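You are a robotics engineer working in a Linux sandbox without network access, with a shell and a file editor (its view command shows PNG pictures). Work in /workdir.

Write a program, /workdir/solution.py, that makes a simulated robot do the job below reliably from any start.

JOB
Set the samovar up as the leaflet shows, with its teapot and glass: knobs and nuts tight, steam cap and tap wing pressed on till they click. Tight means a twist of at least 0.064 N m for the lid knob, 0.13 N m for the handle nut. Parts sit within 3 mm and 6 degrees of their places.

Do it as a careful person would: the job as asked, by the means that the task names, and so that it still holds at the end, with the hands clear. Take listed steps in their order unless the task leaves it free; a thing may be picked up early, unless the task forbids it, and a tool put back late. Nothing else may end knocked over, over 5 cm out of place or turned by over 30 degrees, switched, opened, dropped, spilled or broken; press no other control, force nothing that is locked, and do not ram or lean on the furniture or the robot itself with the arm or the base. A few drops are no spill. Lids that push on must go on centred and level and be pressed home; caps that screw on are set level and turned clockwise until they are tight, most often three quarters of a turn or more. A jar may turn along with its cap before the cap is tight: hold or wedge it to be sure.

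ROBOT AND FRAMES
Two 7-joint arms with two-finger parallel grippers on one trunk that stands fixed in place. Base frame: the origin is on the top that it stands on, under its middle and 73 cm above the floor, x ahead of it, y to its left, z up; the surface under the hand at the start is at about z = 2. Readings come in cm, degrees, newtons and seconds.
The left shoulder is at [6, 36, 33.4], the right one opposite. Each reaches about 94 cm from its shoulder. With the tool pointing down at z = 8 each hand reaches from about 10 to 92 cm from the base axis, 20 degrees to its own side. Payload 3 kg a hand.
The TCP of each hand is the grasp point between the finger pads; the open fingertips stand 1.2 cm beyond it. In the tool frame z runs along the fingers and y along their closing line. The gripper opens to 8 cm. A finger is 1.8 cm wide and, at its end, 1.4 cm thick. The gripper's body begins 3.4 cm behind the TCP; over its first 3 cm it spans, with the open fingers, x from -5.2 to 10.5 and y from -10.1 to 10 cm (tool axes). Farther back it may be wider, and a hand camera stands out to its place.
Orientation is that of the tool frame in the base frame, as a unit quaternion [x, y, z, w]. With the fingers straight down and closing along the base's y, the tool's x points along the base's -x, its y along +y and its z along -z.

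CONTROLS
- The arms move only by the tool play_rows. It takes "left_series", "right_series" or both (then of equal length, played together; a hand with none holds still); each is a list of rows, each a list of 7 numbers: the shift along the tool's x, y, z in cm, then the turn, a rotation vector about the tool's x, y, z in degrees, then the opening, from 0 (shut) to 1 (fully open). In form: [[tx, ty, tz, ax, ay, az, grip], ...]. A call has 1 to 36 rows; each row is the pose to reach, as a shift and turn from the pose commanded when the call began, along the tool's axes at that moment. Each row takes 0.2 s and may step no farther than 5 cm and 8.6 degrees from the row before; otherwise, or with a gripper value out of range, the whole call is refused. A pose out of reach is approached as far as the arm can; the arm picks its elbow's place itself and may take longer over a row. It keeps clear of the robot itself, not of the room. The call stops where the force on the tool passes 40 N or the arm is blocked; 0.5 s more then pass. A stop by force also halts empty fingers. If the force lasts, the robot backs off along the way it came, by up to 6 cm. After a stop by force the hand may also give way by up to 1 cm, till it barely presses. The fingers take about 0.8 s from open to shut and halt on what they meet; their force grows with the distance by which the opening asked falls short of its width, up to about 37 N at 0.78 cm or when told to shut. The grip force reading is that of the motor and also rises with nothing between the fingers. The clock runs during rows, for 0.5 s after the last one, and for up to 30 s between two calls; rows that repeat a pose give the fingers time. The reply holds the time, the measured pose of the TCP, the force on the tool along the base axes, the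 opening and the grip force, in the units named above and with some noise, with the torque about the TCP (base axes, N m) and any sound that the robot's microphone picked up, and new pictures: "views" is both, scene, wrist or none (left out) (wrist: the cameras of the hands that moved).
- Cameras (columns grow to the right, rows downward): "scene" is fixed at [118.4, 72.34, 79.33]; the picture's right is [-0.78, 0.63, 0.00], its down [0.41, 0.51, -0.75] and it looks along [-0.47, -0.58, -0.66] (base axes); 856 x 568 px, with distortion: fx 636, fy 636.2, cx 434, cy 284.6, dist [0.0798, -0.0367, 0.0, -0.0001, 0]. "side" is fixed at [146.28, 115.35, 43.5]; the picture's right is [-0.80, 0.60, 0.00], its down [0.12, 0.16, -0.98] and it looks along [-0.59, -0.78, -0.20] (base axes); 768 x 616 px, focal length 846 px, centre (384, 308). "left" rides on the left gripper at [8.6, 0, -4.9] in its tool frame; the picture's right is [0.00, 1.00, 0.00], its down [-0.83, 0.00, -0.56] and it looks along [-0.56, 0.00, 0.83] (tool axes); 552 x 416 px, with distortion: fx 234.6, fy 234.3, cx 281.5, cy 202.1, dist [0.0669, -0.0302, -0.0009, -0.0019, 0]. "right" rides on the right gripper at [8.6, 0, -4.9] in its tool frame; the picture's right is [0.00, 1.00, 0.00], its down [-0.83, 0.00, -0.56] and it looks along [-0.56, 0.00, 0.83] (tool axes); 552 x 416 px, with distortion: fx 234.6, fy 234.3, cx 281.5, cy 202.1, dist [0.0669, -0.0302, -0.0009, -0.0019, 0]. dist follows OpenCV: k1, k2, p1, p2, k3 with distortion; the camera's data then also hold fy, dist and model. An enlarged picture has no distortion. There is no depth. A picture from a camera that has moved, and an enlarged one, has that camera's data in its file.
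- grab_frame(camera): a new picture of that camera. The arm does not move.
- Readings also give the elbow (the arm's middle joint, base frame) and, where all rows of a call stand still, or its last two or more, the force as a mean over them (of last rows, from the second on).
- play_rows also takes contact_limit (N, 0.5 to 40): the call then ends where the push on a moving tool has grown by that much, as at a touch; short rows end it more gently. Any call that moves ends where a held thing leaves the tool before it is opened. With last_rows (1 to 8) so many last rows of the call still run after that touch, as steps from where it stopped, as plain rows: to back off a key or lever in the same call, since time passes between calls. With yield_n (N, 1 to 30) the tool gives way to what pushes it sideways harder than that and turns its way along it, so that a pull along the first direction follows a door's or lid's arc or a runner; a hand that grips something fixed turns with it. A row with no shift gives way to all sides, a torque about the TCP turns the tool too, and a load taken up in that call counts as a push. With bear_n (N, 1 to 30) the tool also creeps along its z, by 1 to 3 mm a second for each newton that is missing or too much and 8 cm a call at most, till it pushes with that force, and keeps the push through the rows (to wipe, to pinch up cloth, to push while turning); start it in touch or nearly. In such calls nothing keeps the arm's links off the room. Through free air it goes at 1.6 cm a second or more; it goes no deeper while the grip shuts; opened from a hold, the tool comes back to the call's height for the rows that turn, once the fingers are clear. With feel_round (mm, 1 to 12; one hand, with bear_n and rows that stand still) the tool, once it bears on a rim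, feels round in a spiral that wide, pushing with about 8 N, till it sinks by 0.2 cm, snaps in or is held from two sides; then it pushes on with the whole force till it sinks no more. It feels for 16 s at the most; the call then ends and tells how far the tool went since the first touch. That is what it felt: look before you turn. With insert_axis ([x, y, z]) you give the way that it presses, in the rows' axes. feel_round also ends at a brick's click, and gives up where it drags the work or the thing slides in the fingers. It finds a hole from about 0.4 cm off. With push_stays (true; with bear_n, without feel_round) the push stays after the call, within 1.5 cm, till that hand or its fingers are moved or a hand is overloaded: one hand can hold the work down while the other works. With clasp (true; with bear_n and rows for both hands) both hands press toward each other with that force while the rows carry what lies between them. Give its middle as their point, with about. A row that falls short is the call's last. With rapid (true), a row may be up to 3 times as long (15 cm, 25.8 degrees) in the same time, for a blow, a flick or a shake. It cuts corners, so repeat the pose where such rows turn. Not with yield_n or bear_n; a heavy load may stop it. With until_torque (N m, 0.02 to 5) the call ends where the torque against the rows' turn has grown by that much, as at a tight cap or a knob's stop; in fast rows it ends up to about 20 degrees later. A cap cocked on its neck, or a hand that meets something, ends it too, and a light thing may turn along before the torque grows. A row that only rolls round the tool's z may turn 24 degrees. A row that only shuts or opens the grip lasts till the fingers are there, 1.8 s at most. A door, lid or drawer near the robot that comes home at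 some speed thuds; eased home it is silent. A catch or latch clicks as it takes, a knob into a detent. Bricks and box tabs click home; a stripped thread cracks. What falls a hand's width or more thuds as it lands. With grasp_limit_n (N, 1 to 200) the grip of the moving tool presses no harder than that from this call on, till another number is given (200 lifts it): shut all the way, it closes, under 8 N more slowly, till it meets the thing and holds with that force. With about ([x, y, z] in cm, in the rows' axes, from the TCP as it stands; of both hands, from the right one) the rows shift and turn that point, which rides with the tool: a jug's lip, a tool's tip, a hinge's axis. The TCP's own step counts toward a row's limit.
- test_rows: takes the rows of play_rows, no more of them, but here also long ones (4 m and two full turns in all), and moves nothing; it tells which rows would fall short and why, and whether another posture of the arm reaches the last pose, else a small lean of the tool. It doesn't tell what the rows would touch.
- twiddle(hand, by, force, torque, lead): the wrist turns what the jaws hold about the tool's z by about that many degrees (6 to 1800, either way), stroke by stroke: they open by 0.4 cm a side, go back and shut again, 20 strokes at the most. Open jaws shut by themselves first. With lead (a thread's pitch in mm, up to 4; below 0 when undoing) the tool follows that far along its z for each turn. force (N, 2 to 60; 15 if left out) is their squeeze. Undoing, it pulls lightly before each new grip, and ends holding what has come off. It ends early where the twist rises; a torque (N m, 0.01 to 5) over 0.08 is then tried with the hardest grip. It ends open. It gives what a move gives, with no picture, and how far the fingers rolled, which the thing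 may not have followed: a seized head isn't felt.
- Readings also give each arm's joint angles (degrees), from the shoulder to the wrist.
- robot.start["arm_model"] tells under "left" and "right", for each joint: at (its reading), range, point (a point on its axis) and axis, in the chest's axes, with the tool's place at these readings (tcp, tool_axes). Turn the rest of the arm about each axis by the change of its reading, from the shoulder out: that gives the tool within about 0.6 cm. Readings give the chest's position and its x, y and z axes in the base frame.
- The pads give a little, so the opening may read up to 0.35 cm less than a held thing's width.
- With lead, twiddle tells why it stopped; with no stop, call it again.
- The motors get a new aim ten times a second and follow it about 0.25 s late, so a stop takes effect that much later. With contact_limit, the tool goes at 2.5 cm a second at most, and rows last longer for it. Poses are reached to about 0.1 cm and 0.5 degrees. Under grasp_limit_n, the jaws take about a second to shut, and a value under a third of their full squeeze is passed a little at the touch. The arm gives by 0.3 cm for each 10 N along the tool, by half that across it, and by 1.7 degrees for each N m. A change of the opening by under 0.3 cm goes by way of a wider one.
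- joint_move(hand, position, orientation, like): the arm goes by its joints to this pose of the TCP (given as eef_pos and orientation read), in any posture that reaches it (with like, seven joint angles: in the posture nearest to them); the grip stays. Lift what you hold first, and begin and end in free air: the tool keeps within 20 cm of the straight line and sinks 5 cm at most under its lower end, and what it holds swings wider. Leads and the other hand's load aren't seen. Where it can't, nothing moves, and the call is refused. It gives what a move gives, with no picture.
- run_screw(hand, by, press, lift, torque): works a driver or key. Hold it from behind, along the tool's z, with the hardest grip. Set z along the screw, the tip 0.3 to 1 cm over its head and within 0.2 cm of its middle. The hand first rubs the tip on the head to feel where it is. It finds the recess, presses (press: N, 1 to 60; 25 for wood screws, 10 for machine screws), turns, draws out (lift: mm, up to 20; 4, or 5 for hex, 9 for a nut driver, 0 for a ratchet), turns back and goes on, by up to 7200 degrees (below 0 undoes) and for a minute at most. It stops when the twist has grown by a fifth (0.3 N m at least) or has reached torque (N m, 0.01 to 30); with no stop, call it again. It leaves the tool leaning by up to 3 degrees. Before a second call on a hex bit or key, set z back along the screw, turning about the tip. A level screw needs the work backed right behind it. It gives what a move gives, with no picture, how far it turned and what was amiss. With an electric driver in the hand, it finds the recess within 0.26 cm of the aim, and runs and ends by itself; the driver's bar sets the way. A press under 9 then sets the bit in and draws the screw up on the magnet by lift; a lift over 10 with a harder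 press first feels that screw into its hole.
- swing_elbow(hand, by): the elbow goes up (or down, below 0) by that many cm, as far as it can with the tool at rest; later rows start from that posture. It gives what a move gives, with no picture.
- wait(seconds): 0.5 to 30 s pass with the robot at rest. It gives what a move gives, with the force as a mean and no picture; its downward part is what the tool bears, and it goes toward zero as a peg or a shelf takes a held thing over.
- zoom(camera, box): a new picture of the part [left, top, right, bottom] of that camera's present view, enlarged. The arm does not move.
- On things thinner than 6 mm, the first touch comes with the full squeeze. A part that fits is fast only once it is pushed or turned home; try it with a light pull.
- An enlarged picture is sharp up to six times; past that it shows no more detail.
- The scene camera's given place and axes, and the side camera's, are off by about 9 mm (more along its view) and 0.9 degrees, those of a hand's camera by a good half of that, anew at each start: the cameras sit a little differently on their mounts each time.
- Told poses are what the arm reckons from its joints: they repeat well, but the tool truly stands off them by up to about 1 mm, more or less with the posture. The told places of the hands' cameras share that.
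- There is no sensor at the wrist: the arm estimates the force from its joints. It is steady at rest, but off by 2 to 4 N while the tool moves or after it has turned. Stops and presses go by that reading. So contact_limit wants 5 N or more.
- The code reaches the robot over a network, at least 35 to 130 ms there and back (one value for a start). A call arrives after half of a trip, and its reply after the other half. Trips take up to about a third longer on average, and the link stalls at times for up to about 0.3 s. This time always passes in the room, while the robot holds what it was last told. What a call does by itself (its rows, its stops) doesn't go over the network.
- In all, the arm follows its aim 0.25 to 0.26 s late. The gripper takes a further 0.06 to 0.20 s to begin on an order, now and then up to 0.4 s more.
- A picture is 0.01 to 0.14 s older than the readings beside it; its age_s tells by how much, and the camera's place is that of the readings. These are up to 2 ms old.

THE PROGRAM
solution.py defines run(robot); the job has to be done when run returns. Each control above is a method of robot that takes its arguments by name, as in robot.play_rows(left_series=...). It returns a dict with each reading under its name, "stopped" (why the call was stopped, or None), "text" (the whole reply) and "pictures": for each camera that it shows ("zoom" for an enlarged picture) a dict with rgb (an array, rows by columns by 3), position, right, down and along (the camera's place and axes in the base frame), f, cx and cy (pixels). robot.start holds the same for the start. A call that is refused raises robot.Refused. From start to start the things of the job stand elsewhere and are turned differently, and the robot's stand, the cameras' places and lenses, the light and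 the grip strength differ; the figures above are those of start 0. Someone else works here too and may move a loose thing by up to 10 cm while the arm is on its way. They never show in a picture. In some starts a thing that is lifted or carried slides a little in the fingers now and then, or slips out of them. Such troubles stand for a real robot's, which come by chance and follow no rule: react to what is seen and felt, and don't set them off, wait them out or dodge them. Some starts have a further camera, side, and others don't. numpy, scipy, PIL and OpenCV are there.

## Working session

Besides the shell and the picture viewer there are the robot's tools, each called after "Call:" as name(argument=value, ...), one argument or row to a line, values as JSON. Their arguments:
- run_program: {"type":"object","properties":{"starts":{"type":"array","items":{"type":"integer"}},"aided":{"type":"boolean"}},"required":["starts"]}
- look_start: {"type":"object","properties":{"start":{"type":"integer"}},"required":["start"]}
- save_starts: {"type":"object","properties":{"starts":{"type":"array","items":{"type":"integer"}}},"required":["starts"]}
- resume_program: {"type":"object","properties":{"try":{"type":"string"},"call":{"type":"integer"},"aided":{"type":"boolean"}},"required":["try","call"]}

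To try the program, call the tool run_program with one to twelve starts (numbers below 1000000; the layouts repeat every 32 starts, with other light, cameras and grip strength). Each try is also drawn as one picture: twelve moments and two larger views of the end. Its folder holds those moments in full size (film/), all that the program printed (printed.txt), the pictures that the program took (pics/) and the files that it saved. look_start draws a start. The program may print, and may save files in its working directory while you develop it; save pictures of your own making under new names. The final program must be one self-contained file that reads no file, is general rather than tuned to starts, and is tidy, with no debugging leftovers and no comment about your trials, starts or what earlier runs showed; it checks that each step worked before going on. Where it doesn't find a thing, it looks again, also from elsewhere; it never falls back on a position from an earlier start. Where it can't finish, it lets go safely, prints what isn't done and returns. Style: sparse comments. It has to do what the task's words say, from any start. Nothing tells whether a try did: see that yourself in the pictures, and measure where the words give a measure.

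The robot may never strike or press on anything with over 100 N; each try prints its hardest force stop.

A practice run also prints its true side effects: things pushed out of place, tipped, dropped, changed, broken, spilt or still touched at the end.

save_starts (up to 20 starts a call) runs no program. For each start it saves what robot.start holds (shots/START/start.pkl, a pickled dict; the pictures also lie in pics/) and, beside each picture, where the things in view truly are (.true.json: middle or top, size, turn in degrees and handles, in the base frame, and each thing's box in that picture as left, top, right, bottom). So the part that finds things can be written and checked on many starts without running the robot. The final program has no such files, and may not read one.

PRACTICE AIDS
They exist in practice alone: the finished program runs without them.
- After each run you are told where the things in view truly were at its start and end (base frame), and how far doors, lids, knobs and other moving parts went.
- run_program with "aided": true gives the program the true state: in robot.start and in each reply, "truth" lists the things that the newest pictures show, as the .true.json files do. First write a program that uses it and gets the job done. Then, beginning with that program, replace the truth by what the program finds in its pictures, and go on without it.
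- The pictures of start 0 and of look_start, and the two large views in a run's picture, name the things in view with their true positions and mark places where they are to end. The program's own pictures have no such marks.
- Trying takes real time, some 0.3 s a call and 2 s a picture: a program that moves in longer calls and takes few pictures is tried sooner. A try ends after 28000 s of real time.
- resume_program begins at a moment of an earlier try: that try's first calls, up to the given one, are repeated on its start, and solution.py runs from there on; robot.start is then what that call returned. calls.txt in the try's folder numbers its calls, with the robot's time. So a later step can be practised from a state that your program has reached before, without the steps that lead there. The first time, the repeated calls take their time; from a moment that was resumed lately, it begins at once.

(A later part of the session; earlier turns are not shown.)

```bash
cd /workdir; cat src/f_arm.py src/g_scene.py
```

```text
# ---------------------------------------------------------------- one arm with its hand and camera

class Trouble(Exception):
    """A step did not work out."""


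class Moved(Trouble):
    """The samovar no longer stands where it was measured."""


class Arm:
    def __init__(self, robot, hand):
        self.robot, self.hand, self.readings = robot, hand, dict(robot.start)
        self.chain = Chain(hand, robot.start)
        self.side = 1 if hand == "left" else -1
        self.lens = robot.start["pictures"][hand]
        self.mount = inv(self.tool) @ told_camera(self.lens)
        self.opening = self.gap
        self.load, self.hold, self.clicks = None, None, 0

    def read(self, name):
        return np.array(self.readings[f"{self.hand}_{name}"], float)

    @property
    def tool(self):
        return pose(Rotation.from_quat(self.read("orientation")).as_matrix(), self.read("eef_pos"))

    @property
    def gap(self):
        return float(self.read("finger_gap"))

    @property
    def force(self):
        return self.read("wrist_force")

    def call(self, control, **arguments):
        try:
            reply = getattr(self.robot, control)(**arguments)
        except self.robot.Refused as refusal:
            raise Trouble(f"{control} was refused: {refusal}")
        self.readings.update(reply)
        self.clicks += any(sound in str(reply.get("heard")) for sound in ("snap", "click"))
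        dbg_call(self, control, arguments, reply)  #DBG
        return reply

    def play(self, poses, **options):
        """Goes through the poses, a row each."""
        origin = self.tool
        for first in range(0, len(poses), 36):
            chunk = np.array(poses[first:first + 36])
            steps = inv(origin) @ chunk
            rows = np.c_[steps[:, :3, 3], rotvec(steps[:, :3, :3]), np.full(len(chunk), np.clip(self.opening / 8, 0, 1))]
            reply = self.call("play_rows", **{f"{self.hand}_series": rows.round(4).tolist()}, **options)
            origin = chunk[-1]
            if reply["stopped"]:
                break
        return reply

    def move(self, *goals, step=3.0, **options):
        rows = paced([self.tool, *goals], step)
        return self.play([*rows, rows[-1]], **options)

    def reach(self, *goals, step=3.0):
        """Moves through free air, and makes sure of arriving."""
        for path in (goals, goals[-1:], goals[-1:]):
            stop = self.move(*path, step=step)["stopped"]
            if stop:
                raise Trouble(f"the {self.hand} arm was stopped: {stop}")
            miss = inv(goals[-1]) @ self.tool
            if norm(miss[:3, 3]) < 0.4 and norm(rotvec(miss[:3, :3])) < 1.5:
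                return
            note("short", vec(miss), self.read("joint angles"))  #DBG
        self.call("joint_move", hand=self.hand, position=goals[-1][:3, 3].tolist(), like=self.chain.solve(goals[-1])[0].tolist(),
                  orientation=Rotation.from_matrix(goals[-1][:3, :3]).as_quat().tolist())

    def jaws(self, opening, squeeze=200):
        self.opening = opening
        return self.play([self.tool], grasp_limit_n=squeeze)

    def frames(self, tool, points):
        """Which of the points the camera has in its picture, above the fingers."""
        x, y, z = apply(inv(tool @ self.mount), points).T
        return (np.abs(x) < 1.05 * z) & (y > -0.8 * z) & (y < 0.3 * z)

    def picture(self, points, margin):
        """An enlarged picture that frames the points."""
        lens, size = self.lens, np.array(self.lens["rgb"].shape[1::-1], float)
        points = (np.reshape(points, (-1, 1, 3)) + margin * np.r_[np.eye(3), -np.eye(3)]).reshape(-1, 3)
        rays = apply(inv(self.tool @ self.mount), points)
        rays = np.clip(rays[:, :2] / np.maximum(rays[:, 2:], 0.1), -1.2, 1.2)
        bulge = np.polyval([*lens["dist"][1::-1], 1], dot(rays, rays))
        uv = np.clip(rays * bulge[:, None] * lens["f"] + [lens["cx"], lens["cy"]], 0, size)
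        half = size / 2 * np.clip(((np.ptp(uv, axis=0) + 8) / size).max(), 1 / 6, 1)
        middle = np.clip((uv.min(0) + uv.max(0)) / 2, half, size - half)
        if half[0] > 0.45 * size[0]:
            return self.call("grab_frame", camera=self.hand)["pictures"][self.hand]
        return self.call("zoom", camera=self.hand, box=np.r_[middle - half, middle + half].round(2).tolist())["pictures"]["zoom"]

    def view(self, points, margin=0.5):
        view = View(self.picture(points, margin), self.tool @ self.mount)
        view.arm, view.tool, view.fingers = self, self.tool, fingers(self.tool, self.gap)
        dbg_view(view)  #DBG
        return view

    def calibrate(self):
        """Finds how the camera sits on its mount from how it sees the fingers."""
        support = 0.0
        for opening, spread in ((8.0, 1.1), (8.0, 0.3), (3.0, 0.0)):
            if abs(self.gap - opening) > 0.1:
                self.jaws(opening)
            pair = fingers(np.eye(4), self.gap)
            clouds = [apply(self.tool @ place, FINGER.cloud) for _, place in pair]
            pictures = [self.picture(clouds, 9)] if spread > 1 else [self.picture(cloud, 0.2 + spread) for cloud in clouds]
            views = [View(picture, self.mount) for picture in pictures]
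            starts = pose(p=np.unique(spread * grid(*[[-1, 0, 1]] * 3), axis=0))
            seen, _ = best_of(fit(pair, T, views, freedom(0.1 + spread / 3), 0.2 + spread * 0.7, rounds=2) for T in starts)
            seen, support = fit(pair, seen, views, freedom(0.15, 0.5), 0.3)
            self.mount = inv(seen) @ self.mount
        return support > 0.42


def between(a, b, t):
    turn = Rotation.from_rotvec(np.multiply.outer(t, rotvec(a[:3, :3].T @ b[:3, :3])), degrees=True)
    return pose(a[:3, :3] @ turn.as_matrix(), a[:3, 3] + np.multiply.outer(t, b[:3, 3] - a[:3, 3]))


def paced(poses, step, turn=8.2):
    """Rows along a chain of poses that start and end gently."""
    poses = np.array(poses)
    legs = inv(poses[:-1]) @ poses[1:]
    lengths = np.maximum(norm(legs[:, :3, 3]) / step, norm(rotvec(legs[:, :3, :3])) / turn) + 1e-6
    ends = np.cumsum(lengths)
    weights = np.r_[0.5, np.ones(int(ends[-1])), 0.5]
    marks = np.cumsum(weights) / weights.sum() * ends[-1]
    legs = np.minimum(np.searchsorted(ends, marks), len(ends) - 1)
    return [between(poses[i], poses[i + 1], 1 - (ends[i] - s) / lengths[i]) for i, s in zip(legs, marks)]


def backed(tool, distance):
    return tool @ pose(p=(0, 0, -distance))
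# ---------------------------------------------------------------- what stands where

TABLE, MAT = 2.0, 2.8
CORNERS = grid([0, 1], [0, 1], [0, 1])


class Thing:
    def __init__(self, name, T):
        self.name, self.shape, self.T = name, SHAPES[name], T
        self.fitted, self.fast, self.credit = False, False, 0.0

    @property
    def middle(self):
        return apply(self.T, self.shape.middle)

    @property
    def cloud(self):
        return apply(self.T, self.shape.cloud)

    @property
    def tilt(self):
        return angle(self.T[:3, 2], UP)

    @property
    def loose(self):
        return not self.fitted and not isinstance(self.shape, Deck)

    def turn(self, R):
        self.T = pose(R @ self.T[:3, :3], self.middle - R @ self.T[:3, :3] @ self.shape.middle)


class Scene:
    def __init__(self):
        self.things, self.wall = [], -55.0

    def named(self, name):
        return [t for t in self.things if t.name == name]

    def lacks(self, name):
        return 1 + (name in PAIRS) - len(self.named(name))

    def taken(self, thing):
        """Whether a known thing fills the room that this one would need."""
        P = thing.middle + 0.5 * (thing.cloud - thing.middle)
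        return any(t.shape.wraps(apply(inv(t.T), P)).mean() > 0.2 for t in self.things)

    def ground(self, P):
        height = np.full(np.shape(P)[:-1], TABLE)
        for thing in self.things:
            if isinstance(thing.shape, Deck):
                height[thing.shape.covers(apply(inv(thing.T), P))] = TABLE + thing.shape.sheet.high
        return height

    def room(self, P):
        """How far points stay from the wall, the window sill and the strip where the leaflet stands."""
        x, y, z = np.moveaxis(P, -1, 0)
        sill = np.max([75 - x, y - self.wall - 7, np.abs(z - 23.5) - 2], 0)
        leaflet = np.max([0.9 * (x - 41) + 0.43 * (z - TABLE), z - 31, 20 - x, -20 - y], 0)
        return np.min([y - self.wall, sill, leaflet], 0)

    def settle(self, thing):
        """Rests a measured pose on the ground, and turns a round thing's y level."""
        floor = self.ground(thing.cloud[thing.shape.cloud[:, 2] < 0.05])
        if thing.name in REVERSIBLE and thing.tilt > 120:
            thing.turn(rot(thing.T[:3, 1], 180))
            return self.settle(thing)
        if thing.tilt < (2 + 15 / thing.shape.radius if np.ptp(floor) == 0 else 2.5):
            thing.turn(align(thing.T[:3, 2], UP))
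        drop = (thing.cloud[:, 2] - self.ground(thing.cloud)).min()
        if abs(drop) < (0.5 if thing.tilt < 0.1 else 0.15):
            thing.T = shifted(thing.T, -drop * UP)

    def free_spots(self, thing, near):
        """Places within easy reach that have level ground and the most room about them."""
        left, right = sorted(t.T[1, 3] for t in self.things if "mat" in t.name)
        spots = grid(np.arange(48, 72), np.arange(left - 2, right + 2), [0])
        heights = self.ground(spots[:, None] + (thing.shape.radius + 0.5) * level(np.arange(0, 360, 30.0)))
        spots[:, 2] = heights[:, 0]
        P = self.obstacles(thing).tops
        P = P[P[:, 2] > MAT + 0.1]
        room = (norm(spots[:, None, :2] - P[:, :2]) - 0.3 * np.minimum(P[:, 2] - TABLE, 15)).min(1)
        merit = np.minimum(room, thing.shape.radius + 7) - norm(spots - near) / 20
        merit[(np.ptp(heights, axis=1) > 0) | (room < thing.shape.high[0] + 1)] = -np.inf
        found = []
        while len(found) < 3 and np.isfinite(merit.max()):
            found.append(spots[merit.argmax()])
            merit[norm(spots - found[-1]) < 10] = -np.inf
        return found

    def others(self, *but):
        return [(t.shape, t.T) for t in self.things if t not in but]

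    def obstacles(self, *but):
        unseen = grid(range(45, 90, 3), range(-50, 55, 3), [20])
        return Obstacles(self, np.vstack([t.cloud for t in self.things if t not in but] + [unseen] * self.lacks("body")))


def hand_boxes(gap, sweep=0.0):
    """The hand as boxes in the tool's axes (low corners, high corners), drawn out backwards by sweep."""
    g = gap / 2
    finger = [(0.9, g, g + 1.45, -0.65, 1.2), (1, g + 0.8, g + 2.1, -1.5, -0.65), (1, g + 1.15, g + 2.6, -3.4, -1.5)]
    boxes = [(-x, min(s * y0, s * y1), z0, x, max(s * y0, s * y1), z1) for x, y0, y1, z0, z1 in finger for s in (1, -1)]
    boxes += [(-2.1, -10.1, -5, 2.1, 10.1, -3.4), (-3, -10.1, -11, 3, 10.1, -5), (-5.2, -1.7, -8.1, 0, 1.7, -4.4),
              (7.6, -1.3, -8.3, 10.2, 1.3, -4.9), (0, -1.3, -10, 11, 1.3, -6), (-4.5, -4.5, -16, 4.5, 8.8, -11)]
    return np.array(boxes)[:, :3] - UP * sweep, np.array(boxes)[:, 3:]


def box_corners(T, boxes):
    low, high = boxes
    corners = (low[:, None] + CORNERS * (high - low)[:, None]).reshape(-1, 3)
    return corners @ T[..., :3, :3].swapaxes(-1, -2) + T[..., None, :3, 3]


def box_gap(P, boxes):
    low, high = boxes
    return norm(np.maximum(np.maximum(low - P[:, None], P[:, None] - high), 0)).min(initial=5.0)


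class Obstacles:
    def __init__(self, scene, points):
        self.scene, self.points, self.tree = scene, points, cKDTree(points)
        order = np.argsort(-points[:, 2])
        self.tops = points[order[np.unique(np.round(points[order, :2] / 0.5) @ [1000, 1], return_index=True)[1]]]

    def above_ground(self, T, boxes):
        P = box_corners(T, boxes)
        return (P[..., 2] - self.scene.ground(P)).min(-1)

    def room(self, T, boxes):
        return self.scene.room(box_corners(T, boxes)).min()

    def hand_gap(self, tool, boxes):
        P = apply(inv(tool), self.points[self.tree.query_ball_point(apply(tool, [2, 0, -8]), 19)])
        return min(box_gap(P[((P > boxes[0].min(0) - 1.5) & (P < boxes[1].max(0) + 1.5)).all(1)], boxes), self.room(tool, boxes))

    def arm_gap(self, arm, q):
        centres, radii = arm.chain.spheres(q)
        return (np.min([self.tree.query(centres, distance_upper_bound=10)[0], centres[:, 2] - MAT, self.scene.room(centres)], 0) - radii).min()

    def leeway(self, arm, tool, q):
        return min(self.arm_gap(arm, q), self.room(tool, hand_boxes(8)))

    def rise(self, T, boxes, margin):
        """How far boxes at T must go up to pass over everything."""
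        corners = box_corners(T, boxes)[:, :2]
        P = self.tops[((self.tops[:, :2] > corners.min(0) - 2 * margin) & (self.tops[:, :2] < corners.max(0) + 2 * margin)).all(1)]
        P, down = apply(inv(T), P)[:, None], -T[2, :3] + 1e-9
        t0, t1 = (boxes[0] - margin - P) / down, (boxes[1] + margin - P) / down
        enter, leave = np.minimum(t0, t1).max(-1), np.maximum(t0, t1).min(-1)
        return leave[enter < leave].max(initial=margin - self.above_ground(T, boxes))

    def headroom(self, arm, tool, margin):
        """How far the hand and its load must go up from this pose to pass over everything."""
        rise = self.rise(tool, hand_boxes(max(arm.gap, arm.opening)), margin)
        if arm.load:
            rise = max(rise, self.rise(tool @ arm.hold, np.swapaxes(arm.load.shape.boxes, 0, 1), margin))
        return rise
```

```bash
cd /workdir; cat src/h_plan.py
```

```text
# ---------------------------------------------------------------- routes and grasps

def attitude(arm, tool):
    """A tool pose as position, turn about the upright (within the wrist's range) and lean."""
    lean = align(-UP, tool[:3, 2])
    middle = heading(tool[:3, 3] - 20 * tool[:3, 2] - arm.chain.shoulder) - 45 * arm.side
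    turn = heading((lean.T @ tool[:3, :3] @ DOWN)[:, 0])
    return np.r_[tool[:3, 3], middle + wrap(turn - middle), rotvec(lean)]


def from_attitude(a):
    return pose(Rotation.from_rotvec(a[..., 4:], degrees=True).as_matrix() @ rot("z", a[..., 3]) @ DOWN, a[..., :3])


def route(arm, goal, obstacles):
    """Poses that take the hand and its load to the goal, over whatever stands between."""
    a, b = attitude(arm, arm.tool), attitude(arm, goal)
    t = np.linspace(0, 1, 2 + int(max(norm(b[:2] - a[:2]) / 1.5, norm(b[3:] - a[3:]) / 9)))
    inward = unit((arm.chain.shoulder * [1, 0.5, 0] - (a[:3] + b[:3]) / 2) * [1, 1, 0])
    usual = 1.0 if len(t) < 10 else 2.5
    options = []
    for margin, bow, extra in ((usual, 0, 0), (usual, 8, 0), (usual, 0, 7), (2, 18, 0), (2, 12, 10), (1, 0, 0), (1, 8, 16), (1, -8, 0)):
        way = a + t[:, None] * (b - a)
        way[:, :3] += np.sin(np.pi * t)[:, None] * (bow * inward + extra * UP)
        floor = way[:, 2] + np.maximum([obstacles.headroom(arm, T, margin) for T in from_attitude(way)], 0)
        way[:, 2] = np.minimum(np.maximum.accumulate(floor), np.maximum.accumulate(floor[::-1])[::-1])
        path = [*from_attitude(way), goal]
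        tools = np.array(paced([arm.tool, *path], 4, 15))
        q, cost = arm.chain.solve(tools)
        fine = np.isfinite(cost)
        gaps = np.array([obstacles.leeway(arm, tool, angles) for tool, angles in zip(tools[fine], q[fine])] or [0])
        fault = 0.1 * (~fine).sum() + max(0, min(2.0, gaps[0] - 0.3, gaps[-1] - 0.3) - gaps.min())
        options.append((fault, len(options), path))
        if fault == 0:
            break
    return min(options)[2]


# For each part, the bands that may be held, the best first: the width between the pads, the height on the axis,
# and how far beyond the TCP that point may lie.
HOLDS = {
    "tube": [(3.8, 13.5, (0.3, 0.7)), (3.8, 11, (0.3,)), (3.8, 7.5, (0.3,))],
    "lid": [(4.8, 2.3, (0.55, 0.85))],
    "cap": [(1.7, 0.85, (0.6, 0.9, 1.1))],
    "knob": [(1.9, 1.6, (0.6, 0.9, 1.05))],
    "grip": [(2.34, 2.1, (0.3, 0.7, 0.9))],
    "nut": [(1.86, 0.9, (0.55, 0.9, 1.05))],
    "spindle": [(1.9, 2.85, (0.6, 0.9, 1.05))],
    "wing": [(0.5, 2.4, (0.2, 0.6)), (1.9, 0.8, (0.6, 0.9, 1.05))],
    "crown": [(5.8, 3.35, (0.3, 0.7)), (4.86, 0.9, (0.3, 0.7))],
    "teapot": [(5.2, 6.55, (0.7, 1.0))],
    "strainer": [(5.2, 4.22, (0.65,)), (4.14, 2.2, (0.3,)), (4.14, 1, (0.3,))],
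    "potlid": [(1.4, 2.35, (0.45, 0.8)), (5, 0.75, (0.6, 0.9))],
    "holder": [(4.24, 2.45, (0.3, 0.7)), (4.24, 1, (0.3,))],
    "glass": [(4.4, 7, (0.3, 0.7)), (3.55, 1.5, (0.3, 0.7))],
}


class Grasp:
    """A tool pose in the part's frame that closes across its axis and leans from it by the pitch."""

    def __init__(self, tool, width, pitch, cost):
        self.tool, self.width, self.pitch, self.cost = tool, width, pitch, cost
        self.opening = min(width + 1.4, 8.0)


def grasps(thing, pitches, bands=3):
    side = np.cross(UP, thing.T[:3, 2]) @ thing.T[:3, :3]
    found = []
    for rank, (width, height, depths) in enumerate(HOLDS[thing.name][:bands]):
        turns = (90, 270) if width < 1 else np.arange(0, 360, 10) + (heading(side) if thing.tilt > 45 else 0)
        for (k, depth), turn, pitch in itertools.product(enumerate(depths), turns, pitches):
            tool = backed(pose(rot("z", turn) @ DOWN @ rot("y", pitch), UP * height), depth)
            found.append(Grasp(tool, width, pitch, 1.2 * rank + 0.5 * k + abs(pitch) / 25))
    return found


Plan = collections.namedtuple("Plan", "cost thing arm grasp goal")


def cheapest(plans):
    return min(filter(None, plans), key=lambda plan: plan.cost, default=None)


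class Planner:
    """Picks the arm, the grasp and the goal that leave the most room for moving one thing."""

    def __init__(self, scene, arms, thing):
        self.scene, self.arms, self.thing = scene, arms, thing
        self.obstacles = scene.obstacles(thing)
        self.known = {}

    def cost(self, arm, tool, opening, way_in):
        key = arm.hand, opening, (tool.round(2) + 0).tobytes()
            self.known[key] = self.judge(arm, tool, opening, way_in)

    def judge(self, arm, tool, opening, way_in):
        """How awkward it is to come straight down, and then so far along the fingers, to this pose."""
        obstacles, boxes = self.obstacles, hand_boxes(opening, way_in)
        if obstacles.above_ground(tool, boxes) < 0.05:
            return np.inf
        q, strain = arm.chain.solve(np.array([tool, shifted(backed(tool, way_in), 3 * UP)]))
        if not np.isfinite(strain).all():
            return np.inf
        room, gap = obstacles.arm_gap(arm, q[0]), obstacles.hand_gap(tool, boxes)
        if room < 0.3 or gap < 0.1 or obstacles.rise(backed(tool, way_in), hand_boxes(opening), 0.05) > 0:
            return np.inf
        return strain.max() + 0.4 / min(gap, 1.5) + 2 / min(room, 4)

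    def fits(self, grasp):
        return box_gap(apply(inv(grasp.tool), self.thing.shape.cloud), hand_boxes(grasp.width + 0.5, 6)) > 0.08

    def delivery(self, arm, grasp, goals, bound=np.inf, extra=None):
        """The cheapest of the (penalty, pose) goals for a grasp, as its cost and pose."""
        best, turn = (bound, None), attitude(arm, self.thing.T @ grasp.tool)[3]
        for penalty, goal in goals(grasp):
            if penalty + 0.75 < best[0]:
                tool = goal @ grasp.tool
                cost = penalty + self.cost(arm, tool, grasp.width + 0.8, 0)
                if cost < best[0]:
                    cost += abs(attitude(arm, tool)[3] - turn) / 900 + (extra(arm, tool) if extra else 0)
                    best = min(best, (cost, goal), key=lambda option: option[0])
        return best

    def best(self, choices, goals, extra=None):
        thing, best = self.thing, None
        tools = thing.T @ np.array([g.tool for g in choices])
        able = np.flatnonzero(self.obstacles.above_ground(tools, hand_boxes(1)) > 0)
        ranked = [(choices[i].cost + strain + abs(attitude(arm, tools[i])[3] - attitude(arm, arm.tool)[3]) / 900, arm, choices[i])
                  for arm in self.arms if len(able) for i, strain in zip(able, arm.chain.solve(tools[able])[1]) if np.isfinite(strain)]
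        for least, arm, grasp in sorted(ranked, key=lambda r: r[0]):
            bound = best.cost - 0.05 if best else 40
            if least + 1.6 > bound:
                break
            taking = least + self.cost(arm, thing.T @ grasp.tool, grasp.opening, 6)
            if taking + 0.8 < bound and self.fits(grasp):
                cost, goal = self.delivery(arm, grasp, goals, bound - taking, extra)
                if goal is not None:
                    best = Plan(taking + cost, thing, arm, grasp, goal)
        return best

    def rests(self, near):
        """Goals on free spots: upright, or so nearly that the thing stands up by itself, or else lying."""
        shape, spots = self.thing.shape, self.scene.free_spots(self.thing, near)
        tipping = np.degrees(np.arctan2(shape.cloud[shape.cloud[:, 2] < 0.05, 0].max(), 0.6 * shape.height))

        def goals(grasp):
            for tilt, penalty in ((0, 0), (6, 1), (12, 2), (18, 4), (90, 9), (100, 10), (180, 18)):
                lean = grasp.pitch - np.copysign(tilt, grasp.pitch)
                if abs(lean) <= 65 and not 0.6 * tipping < tilt < 90:
                    for rank, spot in enumerate(spots):
                        for R in rot("z", np.arange(0, 360, 45.0)) @ DOWN @ rot("y", lean) @ grasp.tool[:3, :3].T:
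                            offset = R @ shape.middle * [1, 1, 0] + UP * (shape.cloud @ R[2]).min()
                            yield penalty + 0.3 * rank + (tilt > 45) * (1 + R[0, 2]), pose(R, spot - offset)

        return goals

    def swing(self, arm, tool):
        """How far the opened hand can roll back and forth about a screwed part."""
        turns = np.arange(-140, 141, 5.0)
        tools = tool @ pose(rot("z", turns))
        q, strain = arm.chain.solve(tools)
        ends = []
        for way in (-1, 1):
            i = middle = len(turns) // 2
            while 0 < i < 2 * middle and strain[i + way] < strain[middle] + 0.4 and np.abs(q[i + way] - q[i]).max() < 60:
                key = (tools[i + way].round(2) + 0).tobytes()
                    self.known[key] = self.obstacles.hand_gap(tools[i + way], hand_boxes(2.95))
                if self.known[key] < 0.3:
                    break
                i += way
            ends.append(turns[i])
        return ends
```

```bash
cd /workdir; cat src/j_cell.py
```

```text
# ---------------------------------------------------------------- moving about and looking

WORKTOP = np.array([[42.0, -60.0], [94.0, 56.0]])


class Cell:
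    """Both arms at the table."""

    def __init__(self, robot):
        self.arms = [Arm(robot, hand) for hand in HANDS]
        self.scene, self.sweeps = Scene(), 0

    @property
    def body(self):
        return self.scene.named("body")[0]

    def travel(self, arm, goal):
        arm.reach(*route(arm, goal, self.scene.obstacles(arm.load)), step=3.5 if arm.load else 4.8)

    def park(self, arm):
        rest = pose(DOWN, (42, 7 + 49 * arm.side, 42))
        if norm(arm.tool[:3, 3] - rest[:3, 3]) > 2:
            self.travel(arm, rest)

    def go(self, arm, goal):
        self.park(self.arms[arm is self.arms[0]])
        self.travel(arm, goal)

    def station(self, eye, points):
        """Brings a hand's camera to the eye point, facing the points. Gives that arm, or None."""
        obstacles, options = self.scene.obstacles(), []
        for arm in self.arms:
            tools = []
            for turn, slant in itertools.product(range(0, 360, 15), (10, 18, 26, 34)):
                R = rot("z", turn) @ DOWN
                R = align(R @ rot("y", -slant) @ UP, unit(points - eye).mean(0)) @ R
                tools.append(pose(R, eye - R @ arm.mount[:3, 3]))
            for tool, q, strain in zip(tools, *arm.chain.solve(np.array(tools))):
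                change = attitude(arm, tool) - attitude(arm, arm.tool)
                effort = strain + angle(tool[:3, 2], -UP) / 30 + abs(change[3]) / 400 + norm(change[:3]) / 150
                options.append((effort - arm.side * eye[1] / 25 - 6 * arm.frames(tool, points).mean(), arm, tool, q))
        for cost, arm, tool, q in sorted(options, key=lambda o: o[0]):
            if np.isfinite(cost) and obstacles.headroom(arm, tool, 2) <= 0 and obstacles.leeway(arm, tool, q) > 2:
                self.go(arm, tool)
                return arm
        return None

    def sweep(self):
        """Views of the whole worktop, each patch from several sides, and from other places each time."""
        size = np.ptp(WORKTOP, axis=0) / [2, 4]
        square = grid([0, 0.5, 1], [0, 0.5, 1])
        patches = [np.c_[WORKTOP[0] + (cell + square) * size, np.full(9, TABLE + 1)] for cell in grid(range(2), range(4))]
        change = self.sweeps % 3
        eyes = [(42 + 5 * change, 15 - 5 * change, 47), (76 + 2 * change, 15 - 4 * change, 44), (76, 40 - 3 * change, 44), (42 + 6 * change, 40, 47)]
        views = []
        for side, (x, y, z) in itertools.product((-1, 1), eyes):
            near = [patch for patch in patches if abs(patch[:, 1].mean() - y * side) < 33]
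            arm = self.station(np.array([x, y * side, z + 2 * change]), np.vstack(near))
            views += [arm.view(patch) for patch in near if arm]
        self.sweeps += 1
        return views

    def circle(self, centre, radius):
        """Views of one patch from all round."""
        patch = centre * [1, 1, 0] + UP * MAT + radius * level(np.arange(0, 360, 45.0))
        views = []
        for bearing in (135, 45, -45, -135):
            eyes = (centre * [1, 1, 0] + out * level(bearing) - [back, 0, 0] + UP * (z + radius)
                    for out, back, z in ((13, 0, 24), (11, 3, 32), (8, 10, 26)))
            arm = next(filter(None, (self.station(eye, patch) for eye in eyes)), None)
            views += [arm.view(patch)] if arm else []
        return views

    def update(self, views, low, high):
        """Checks the loose things within bounds against the views and seeks the missing. Gives doubtful finds."""
        scene = self.scene
        doubted = [t for t in scene.things if t.loose and ((low < t.middle[:2]) & (t.middle[:2] < high)).all()]
        scene.things = [t for t in scene.things if t not in doubted]
        finder = Finder(scene, views, low, high)
        for names in BY_SIZE:
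            kept = [t for t in doubted if t.name in names and (len(finder.showing(t)) < 2 or finder.weigh(t).credit > 0.5)]
            scene.things += kept
            finder.cover(kept)
            finder.search(names)
        for thing in scene.things:
            if thing.loose:
                scene.settle(thing)
        dbg_scene(self, doubted)  #DBG
        return sorted(finder.hints, key=lambda t: -t.credit)

    def survey(self):
        """Finds everything on the table."""
        views, fixed = self.sweep(), Scene()
        fixed.things += find_mats(views)
        Finder(fixed, views, *WORKTOP).search(["body"])
        if len(fixed.things) < 3:
            raise Trouble("the samovar's body or a mat was not found")
        true_up(self.arms, views, fixed)
        for thing in self.scene.things:
            if thing.fitted:
                thing.T = fixed.things[2].T @ inv(self.body.T) @ thing.T
        self.scene.things = fixed.things + [t for t in self.scene.things if t.loose or t.fitted]
        self.scene.wall = wall = find_wall(views, fixed.things[0])
        for hint in self.update(views, (41, wall + 2), (94, wall + 120))[:5]:
            if self.scene.lacks(hint.name):
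                self.look_around(hint.middle, hint.shape.radius + 4)

    def look_around(self, centre, radius):
        self.update(self.circle(centre, radius), centre[:2] - radius, centre[:2] + radius)

    def in_sight(self, arm, tool, points, *but):
        """The share of the points that the camera would see from this pose of the hand."""
        eye, seen = apply(tool, arm.mount[:3, 3]), arm.frames(tool, points)
        for shape, T in self.scene.others(arm.load, *but) + ([(arm.load.shape, tool @ arm.hold)] if arm.load else []):
            seen &= ~shape.hides(apply(inv(T), points), apply(inv(T), eye))
        return seen.mean()

    def vantage(self, arm, hover, points, *but):
        """A pose near the hover pose that sees the points from another side, at best from straight above."""
        obstacles, eye, target = self.scene.obstacles(arm.load), apply(hover, arm.mount[:3, 3]), points.mean(0)
        over = (target - eye) * [1, 1, 0]
        best = (-np.inf, shifted(hover, 3 * UP))
        for shift in (over, 0.6 * over, *(7 * level(heading(over) + np.arange(0, 360, 60.0)))):
            tool = shifted(hover, shift)
            tool = shifted(tool, UP * max(1.5, obstacles.headroom(arm, tool, 1.2)))
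            q, strain = arm.chain.solve(tool)
            if np.isfinite(strain) and obstacles.leeway(arm, tool, q) > 1:
                ray = apply(tool, arm.mount[:3, 3]) - target
                merit = min(angle(ray, eye - target), 25) / 10 - angle(ray, UP) / 40 - norm(ray) / 12 - strain
                best = max(best, (merit + 5 * self.in_sight(arm, tool, points, *but), tool), key=lambda option: option[0])
        return best[1]

    def views_from(self, arm, tools, points, margin):
        views = []
        for tool in tools:
            self.go(arm, tool)
            views.append(arm.view(points, margin))
            views[-1].fingers += [(arm.load.shape, arm.tool @ arm.hold)] if arm.load else []
        return views
```

```bash
cd /workdir; cat src/k_job.py
```

```text
# ---------------------------------------------------------------- the job

class Job(Cell):
    def mate(self, step):
        return self.scene.named(step.mate)[0]

    def seat(self, step):
        return pose(self.body.T[:3, :3], apply(self.mate(step).T, step.seat))

    def mouth(self, step):
        return apply(self.seat(step), step.mouth[0] * level(np.arange(0, 360, 30.0)) + UP * (step.mouth[1] + 0.15))

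    def misfit(self, thing, step):
        """How far a thing is beside and above its seat, and by how many degrees it leans or is turned."""
        T = inv(self.seat(step)) @ thing.T
        turn = np.abs(wrap(heading(T[:3, 0]) - np.array(step.facings))).min() * bool(thing.shape.trim)
        return norm(T[:2, 3]), T[2, 3], np.hypot(thing.tilt, turn)

    def on_post(self, thing, step):
        beside, above, _ = self.misfit(thing, step)
        return bool(step.fastening) and beside < 0.3 and above < step.entry - 0.25

    def direct_plan(self, thing, step):
        planner, mouth = Planner(self.scene, self.arms, thing), self.mouth(step)
        seats = shifted(self.seat(step), UP * LET_GO[step.name]) @ pose(rot("z", np.array(step.facings)))
        if step.fastening == "thread" and self.on_post(thing, step):
            seats = [thing.T]
        known = {}

        def extra(arm, tool):
            key = arm.hand, (tool.round(2) + 0).tobytes()
            if key not in known:
                known[key] = 1.5 - 1.5 * self.in_sight(arm, shifted(tool, UP * (step.entry + 2)), mouth, thing)
                if step.fastening == "thread":
                    known[key] += max(300 / max(np.ptp(planner.swing(arm, tool)), 1) - 2.5, 0)
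            return known[key]

        pitches = [0] if step.fastening == "thread" else range(-30, 31, 6)
        return planner.best(grasps(thing, pitches, 1), lambda grasp: ((0, seat) for seat in seats), extra)

    def staging_plan(self, thing):
        planner = Planner(self.scene, self.arms, thing)
        pitches = [p for p in np.arange(-180, 181, 7.5) if abs(abs(p) - thing.tilt) < 55]
        return planner.best(grasps(thing, pitches), planner.rests((thing.middle + self.body.middle) / 2))

    def choose(self, step):
        """The next move for this step, and whether it goes to the seat rather than to a free spot."""
        things = [t for t in self.scene.named(step.name) if t.loose]
        things = [t for t in things if self.misfit(t, step)[0] < 2] or things
        plan = cheapest(self.direct_plan(t, step) for t in things if t.tilt < 25)
        if plan and plan.cost < 12:
            return plan, True
        plan = cheapest(self.staging_plan(t) for t in things)
        neighbours = sorted((t for t in self.scene.things if t.loose and t not in things), key=lambda t: norm(t.middle - things[0].middle))
        plan = plan or cheapest(self.staging_plan(t) for t in neighbours[:1])
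        if not plan:
            raise Trouble(f"no hand can get at the {step.name}")
        return plan, False

    def measure(self, thing, views, spread=0.15):
        """Fits a thing's pose to close views. Gives the support in the view that bears it out least."""
        shape, others, spin = alone(thing.shape), self.scene.others(thing), 20 / thing.shape.radius * bool(thing.shape.trim)
        before = thing.T  #DBG
        thing.T, _ = fit(shape, thing.T, views, freedom(spread, [4, 4, spin], thing.T[:3, :3]), 3.3 * spread, others)
        raw = thing.tilt  #DBG
        self.scene.settle(thing)
        if thing.tilt < 0.1:
            thing.T, _ = fit(shape, thing.T, views, freedom([0.1, 0.1, 0.07], [0, 0, spin / 3]), 0.25, others, 2)
        supports = [fit(shape, thing.T, [view], freedom(0.02), 0.12, others, 1)[1] for view in views]
        note("measure", thing.name, vec(inv(before) @ thing.T), "at", thing.T[:3, 3], "tilt", raw, "sup", np.array(supports), views=views, things=[thing])  #DBG
        return min(filter(None, supports), default=0.0)

    def measure_mate(self, step, views, thing):
        mate = self.mate(step)
        free = freedom([0.15, 0.15, 0.08], [0, 0, 10 / mate.shape.radius * bool(mate.shape.trim)])
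        T, support = fit(alone(mate.shape), mate.T, views, free, 0.5, self.scene.others(mate, thing))
        note("mate", mate.name, apply(T, step.seat) - apply(mate.T, step.seat), vec(inv(mate.T) @ T)[5], "sup", support, views=views, things=[Thing(mate.name, T)])  #DBG
        if support > 0.25:
            mate.T = T
        return support > 0.25

    def measure_hold(self, arm):
        """Corrects where the load sits in the fingers, across the camera's line of sight."""
        thing = arm.load
        thing.T = arm.tool @ arm.hold
        view = arm.view(thing.cloud, 0.6)
        free = freedom([0.15, 0.05, 0.15], [1, 3, 2 * bool(thing.shape.trim)], arm.tool[:3, :3])
        T, support = fit(alone(thing.shape), thing.T, [view], free, 0.5, self.scene.others(thing))
        ray = unit(thing.middle - view.eye)
        T = shifted(T, ray * dot(thing.middle - apply(T, thing.shape.middle), ray))
        note("hold", vec(inv(arm.tool) @ T @ inv(arm.hold)), "gap", arm.gap, "sup", support, views=[view], things=[Thing(thing.name, T)])  #DBG
        if support < 0.25:
            raise Trouble(f"the {thing.name} has shifted in the fingers")
        arm.hold = inv(arm.tool) @ T

    def take(self, plan):
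        """Looks at the thing closely and grips it. Gives False where what it saw calls for another plan."""
        _, thing, arm, grasp, _ = plan
        arm.opening = grasp.opening
        standoff = np.clip(2.5 - apply(inv(grasp.tool), thing.shape.cloud)[:, 2].min(), 4, 6)
        hover = backed(thing.T @ grasp.tool, standoff)
        views = self.views_from(arm, [self.vantage(arm, hover, thing.cloud[::40], thing), hover], thing.cloud, 0.8)
        if self.measure(thing, views) < 0.3:
            raise Trouble(f"the {thing.name} is not where it was")
        planner, tool = Planner(self.scene, self.arms, thing), thing.T @ grasp.tool
        boxes = hand_boxes(grasp.opening - 0.3, standoff)
        sunk = max(0.07 - planner.obstacles.above_ground(tool, boxes), 0)
        tool = shifted(tool, UP * sunk)
        if sunk > 0.2 or planner.obstacles.hand_gap(tool, boxes) < 0.05:
            note("replan", sunk)  #DBG
            return False
        arm.reach(backed(tool, standoff - 0.5))
        for _ in range(3):
            if not arm.move(tool, step=0.5, contact_limit=9)["stopped"]:
                break
        if norm(arm.tool[:3, 3] - tool[:3, 3]) > 0.3:
            raise Trouble(f"the fingers were held up on their way to the {thing.name}")
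        arm.jaws(0, 20 if thing.name == "glass" else 200)
        note("took", vec(inv(tool) @ arm.tool), "sunk", sunk, "gap", arm.gap - grasp.width, "f", arm.force)  #DBG
        if not -0.45 < arm.gap - grasp.width < 0.25:
            raise Trouble(f"the fingers missed the {thing.name}")
        hold = inv(arm.tool) @ thing.T
        arm.load, arm.hold = thing, shifted(hold, [0, -apply(hold, grasp.tool[:3, 3])[1], 0])
        return True

    def lift(self, arm):
        raised = shifted(arm.tool, 1.5 * UP)
        arm.reach(raised, backed(raised, 3), step=1.2)

    def lower(self, arm, goal, beyond):
        """Lets the load down onto the goal till it bears. Gives how far above the goal it stays."""
        for _ in range(4):
            before = arm.tool[2, 3]
            stop = arm.move(shifted(goal, -beyond * UP) @ inv(arm.hold), step=0.2, contact_limit=6)["stopped"]
            note("lower", vec(inv(goal) @ arm.tool @ arm.hold), "f", arm.force, "gap", arm.gap, bool(stop))  #DBG
            if stop and "left the tool" in stop:
                raise Trouble(f"the {arm.load.name} slipped out")
            above = (arm.tool @ arm.hold)[2, 3] - goal[2, 3]
            if not stop or above < 0.1 or before - arm.tool[2, 3] < 0.1:
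                break
        return above

    def let_go(self, arm, rise=4.0):
        arm.load.T, arm.load = arm.tool @ arm.hold, None
        if arm.opening == 0:
            arm.jaws(arm.gap + 0.9)
        arm.reach(shifted(arm.tool, rise * UP), step=1.5)

    def set_down(self, arm, goal):
        thing = arm.load
        self.go(arm, shifted(goal, 2 * UP) @ inv(arm.hold))
        arm.reach(shifted(goal, 0.9 * UP) @ inv(arm.hold))
        self.lower(arm, goal, 0.15)
        self.let_go(arm)
        if thing.tilt < 30:
            thing.turn(align(thing.T[:3, 2], UP))
        self.scene.settle(thing)

    def insert(self, arm, step, spin):
        """Brings the load over its mate, measures both and lets it down onto its seat."""
        thing, slack = arm.load, 0.5 if step.fastening else 0.25
        for trial in range(3):
            hover = shifted(self.seat(step) @ spin, UP * (step.entry + 2)) @ inv(arm.hold)
            mouth = self.mouth(step)
            if not self.measure_mate(step, self.views_from(arm, [self.vantage(arm, hover, mouth), hover], mouth, 1.2), thing):
                raise Moved(f"the {step.mate} is not where it was")
            self.measure_hold(arm)
            goal = shifted(self.seat(step) @ spin, UP * LET_GO[step.name])
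            for height in (1.2, 0.5):
                arm.reach(shifted(self.seat(step) @ spin, UP * (step.entry + height)) @ inv(arm.hold))
            above = self.lower(arm, goal, 0 if LET_GO[step.name] else 0.35)
            if above > max(slack, step.entry - 0.5 - LET_GO[step.name]):
                down = (arm.tool[:3, :3].T @ -UP).round(4).tolist()
                arm.play([arm.tool] * 2, bear_n=8, feel_round=3, insert_axis=down)
                above = self.lower(arm, pose(goal[:3, :3], (*(arm.tool @ arm.hold)[:2, 3], goal[2, 3])), 0 if LET_GO[step.name] else 0.35)
            if above < slack:
                return
            arm.reach(shifted(arm.tool, UP * (step.entry + 2 - above)), step=1)
        raise Trouble(f"the {step.name} does not go onto the {step.mate}")

    def press(self, arm, clicks):
        for force in (15, 22, 30):
            if arm.clicks > clicks:
                break
            arm.move(shifted(arm.tool, -1.3 * UP), step=0.1, contact_limit=force)
            note("press", force, arm.tool[:3, 3], arm.force)  #DBG
        return arm.clicks > clicks

    def tighten(self, arm, step):
        """Turns the load down its thread, stroke by stroke within the hand's room, till the twist holds twice."""
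        start, rest = arm.tool, max((arm.tool @ arm.hold)[2, 3] - self.seat(step)[2, 3], 0.2)
        low, high = Planner(self.scene, self.arms, arm.load).swing(arm, shifted(start, -rest * UP))
        at, turned, stops = 0.0, 0.0, 0
        while turned < 2200:
            if high - at >= 10:
                reply = arm.call("twiddle", hand=arm.hand, by=min(high - at, 165), force=20, torque=TWIST[step.name], lead=0.8)
                turned += max(reply.get("fingers rolled", 0), 10)
                stop = reply["stopped"] or ""
                stops = stops + 1 if "torque asked for" in stop else 0
                if stops == 2 or "nothing" in stop:
                    break
            elif at == low:
                break
            arm.opening, at = 2.7, low
            now = rotvec(start[:3, :3].T @ arm.tool[:3, :3])[2]
            arm.reach(*(start @ pose(rot("z", np.linspace(now, low, 4)), UP * min(turned / 360 * 0.08, rest))))
        note("tighten", low, high, "rest", rest, "turned", turned, stops)  #DBG
        arm.opening = 2.7
        return stops == 2

    def verify(self, arm, thing, step):
        """Whether the part is seen on its seat."""
        seat = self.seat(step)
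        thing.T = pose(align(thing.T[:3, 2], UP) @ thing.T[:3, :3], seat[:3, 3])
        views = [arm.view(thing.cloud, 1.2)]
        views += self.views_from(arm, [self.vantage(arm, arm.tool, thing.cloud[::40], thing)], thing.cloud, 1.2)
        support = self.measure(thing, views)
        self.measure_mate(step, views, None)
        beside, above, turned = self.misfit(thing, step)
        note("VERIFY", step.name, np.array([beside, above, turned]))  #DBG
        if support < 0.25:
            raise Trouble(f"the {step.name} is not on the {step.mate}")
        return beside < 0.25 and abs(above) < 0.25 and turned < 4.5

    def fit_part(self, plan, step):
        arm, thing, clicks = plan.arm, plan.thing, plan.arm.clicks
        spin = pose(self.seat(step)[:3, :3].T @ plan.goal[:3, :3])
        if not self.on_post(thing, step):
            self.lift(arm)
            self.insert(arm, step, spin)
        elif thing.shape.trim:
            arm.reach(pose(plan.goal[:3, :3], thing.T[:3, 3]) @ inv(arm.hold))
        if step.fastening == "click":
            thing.fast = thing.fast or self.press(arm, clicks)
        elif step.fastening == "thread":
            thing.fast = self.tighten(arm, step)
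        self.let_go(arm)
        thing.fitted = self.verify(arm, thing, step) and (thing.fast or not step.fastening)
        return thing.fitted

    def free_hand(self, arm):
        """Puts down whatever the hand still holds, and lifts the hand clear."""
        arm.call("wait", seconds=1.0)
        if arm.load and arm.opening == 0 and arm.gap > 0.15:
            self.lift(arm)
            arm.load.T, tool = arm.tool @ arm.hold, inv(arm.hold)
            grasp = Grasp(tool, arm.gap + 0.1, np.degrees(np.arctan2(tool[2, 0], -tool[2, 2])), 0)
            planner = Planner(self.scene, self.arms, arm.load)
            _, goal = planner.delivery(arm, grasp, planner.rests(arm.load.middle))
            if goal is None:
                raise Trouble(f"there is no room to put the {arm.load.name} down")
            return self.set_down(arm, goal)
        if arm.load:
            arm.load.T, arm.load = arm.tool @ arm.hold, None
        arm.jaws(min(arm.gap + 0.9, 8))
        arm.move(backed(arm.tool, 4), step=1.5)

    def prepare(self):
        for arm in self.arms:
            if not arm.calibrate():
                self.park(arm)
                arm.calibrate()
        self.survey()

    def install(self, step):
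        for _ in range(12):
            if not any(t.loose for t in self.scene.named(step.name)):
                if self.sweeps > 6:
                    raise Trouble(f"the {step.name} was not found")
                self.survey()
                continue
            plan, final = self.choose(step)
            dbg_plan(plan, final)  #DBG
            try:
                if not self.take(plan):
                    continue
                if not final:
                    self.lift(plan.arm)
                    self.set_down(plan.arm, plan.goal)
                elif self.fit_part(plan, step):
                    return
            except Trouble as trouble:
                print(f"{trouble}; looking again")
                self.free_hand(plan.arm)
                if isinstance(trouble, Moved):
                    self.survey()
                else:
                    self.look_around(plan.thing.middle, 15)
        raise Trouble(f"the {step.name} could not be fitted")


def run(robot):
    job, left = Job(robot), list(STEPS)
    job, left = dbg_start(robot, job, left)  #DBG
    try:
        if not job.sweeps:  #DBG
            job.prepare()
        while left:
            dbg_step(job, left)  #DBG
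            job.install(left[0])
            left.pop(0)
    except Trouble as trouble:
        print(f"Stopped: {trouble}. Not done: {', '.join(step.name for step in left)}.")
    for arm in job.arms:
        job.park(arm)
    dbg_end(job)  #DBG
```

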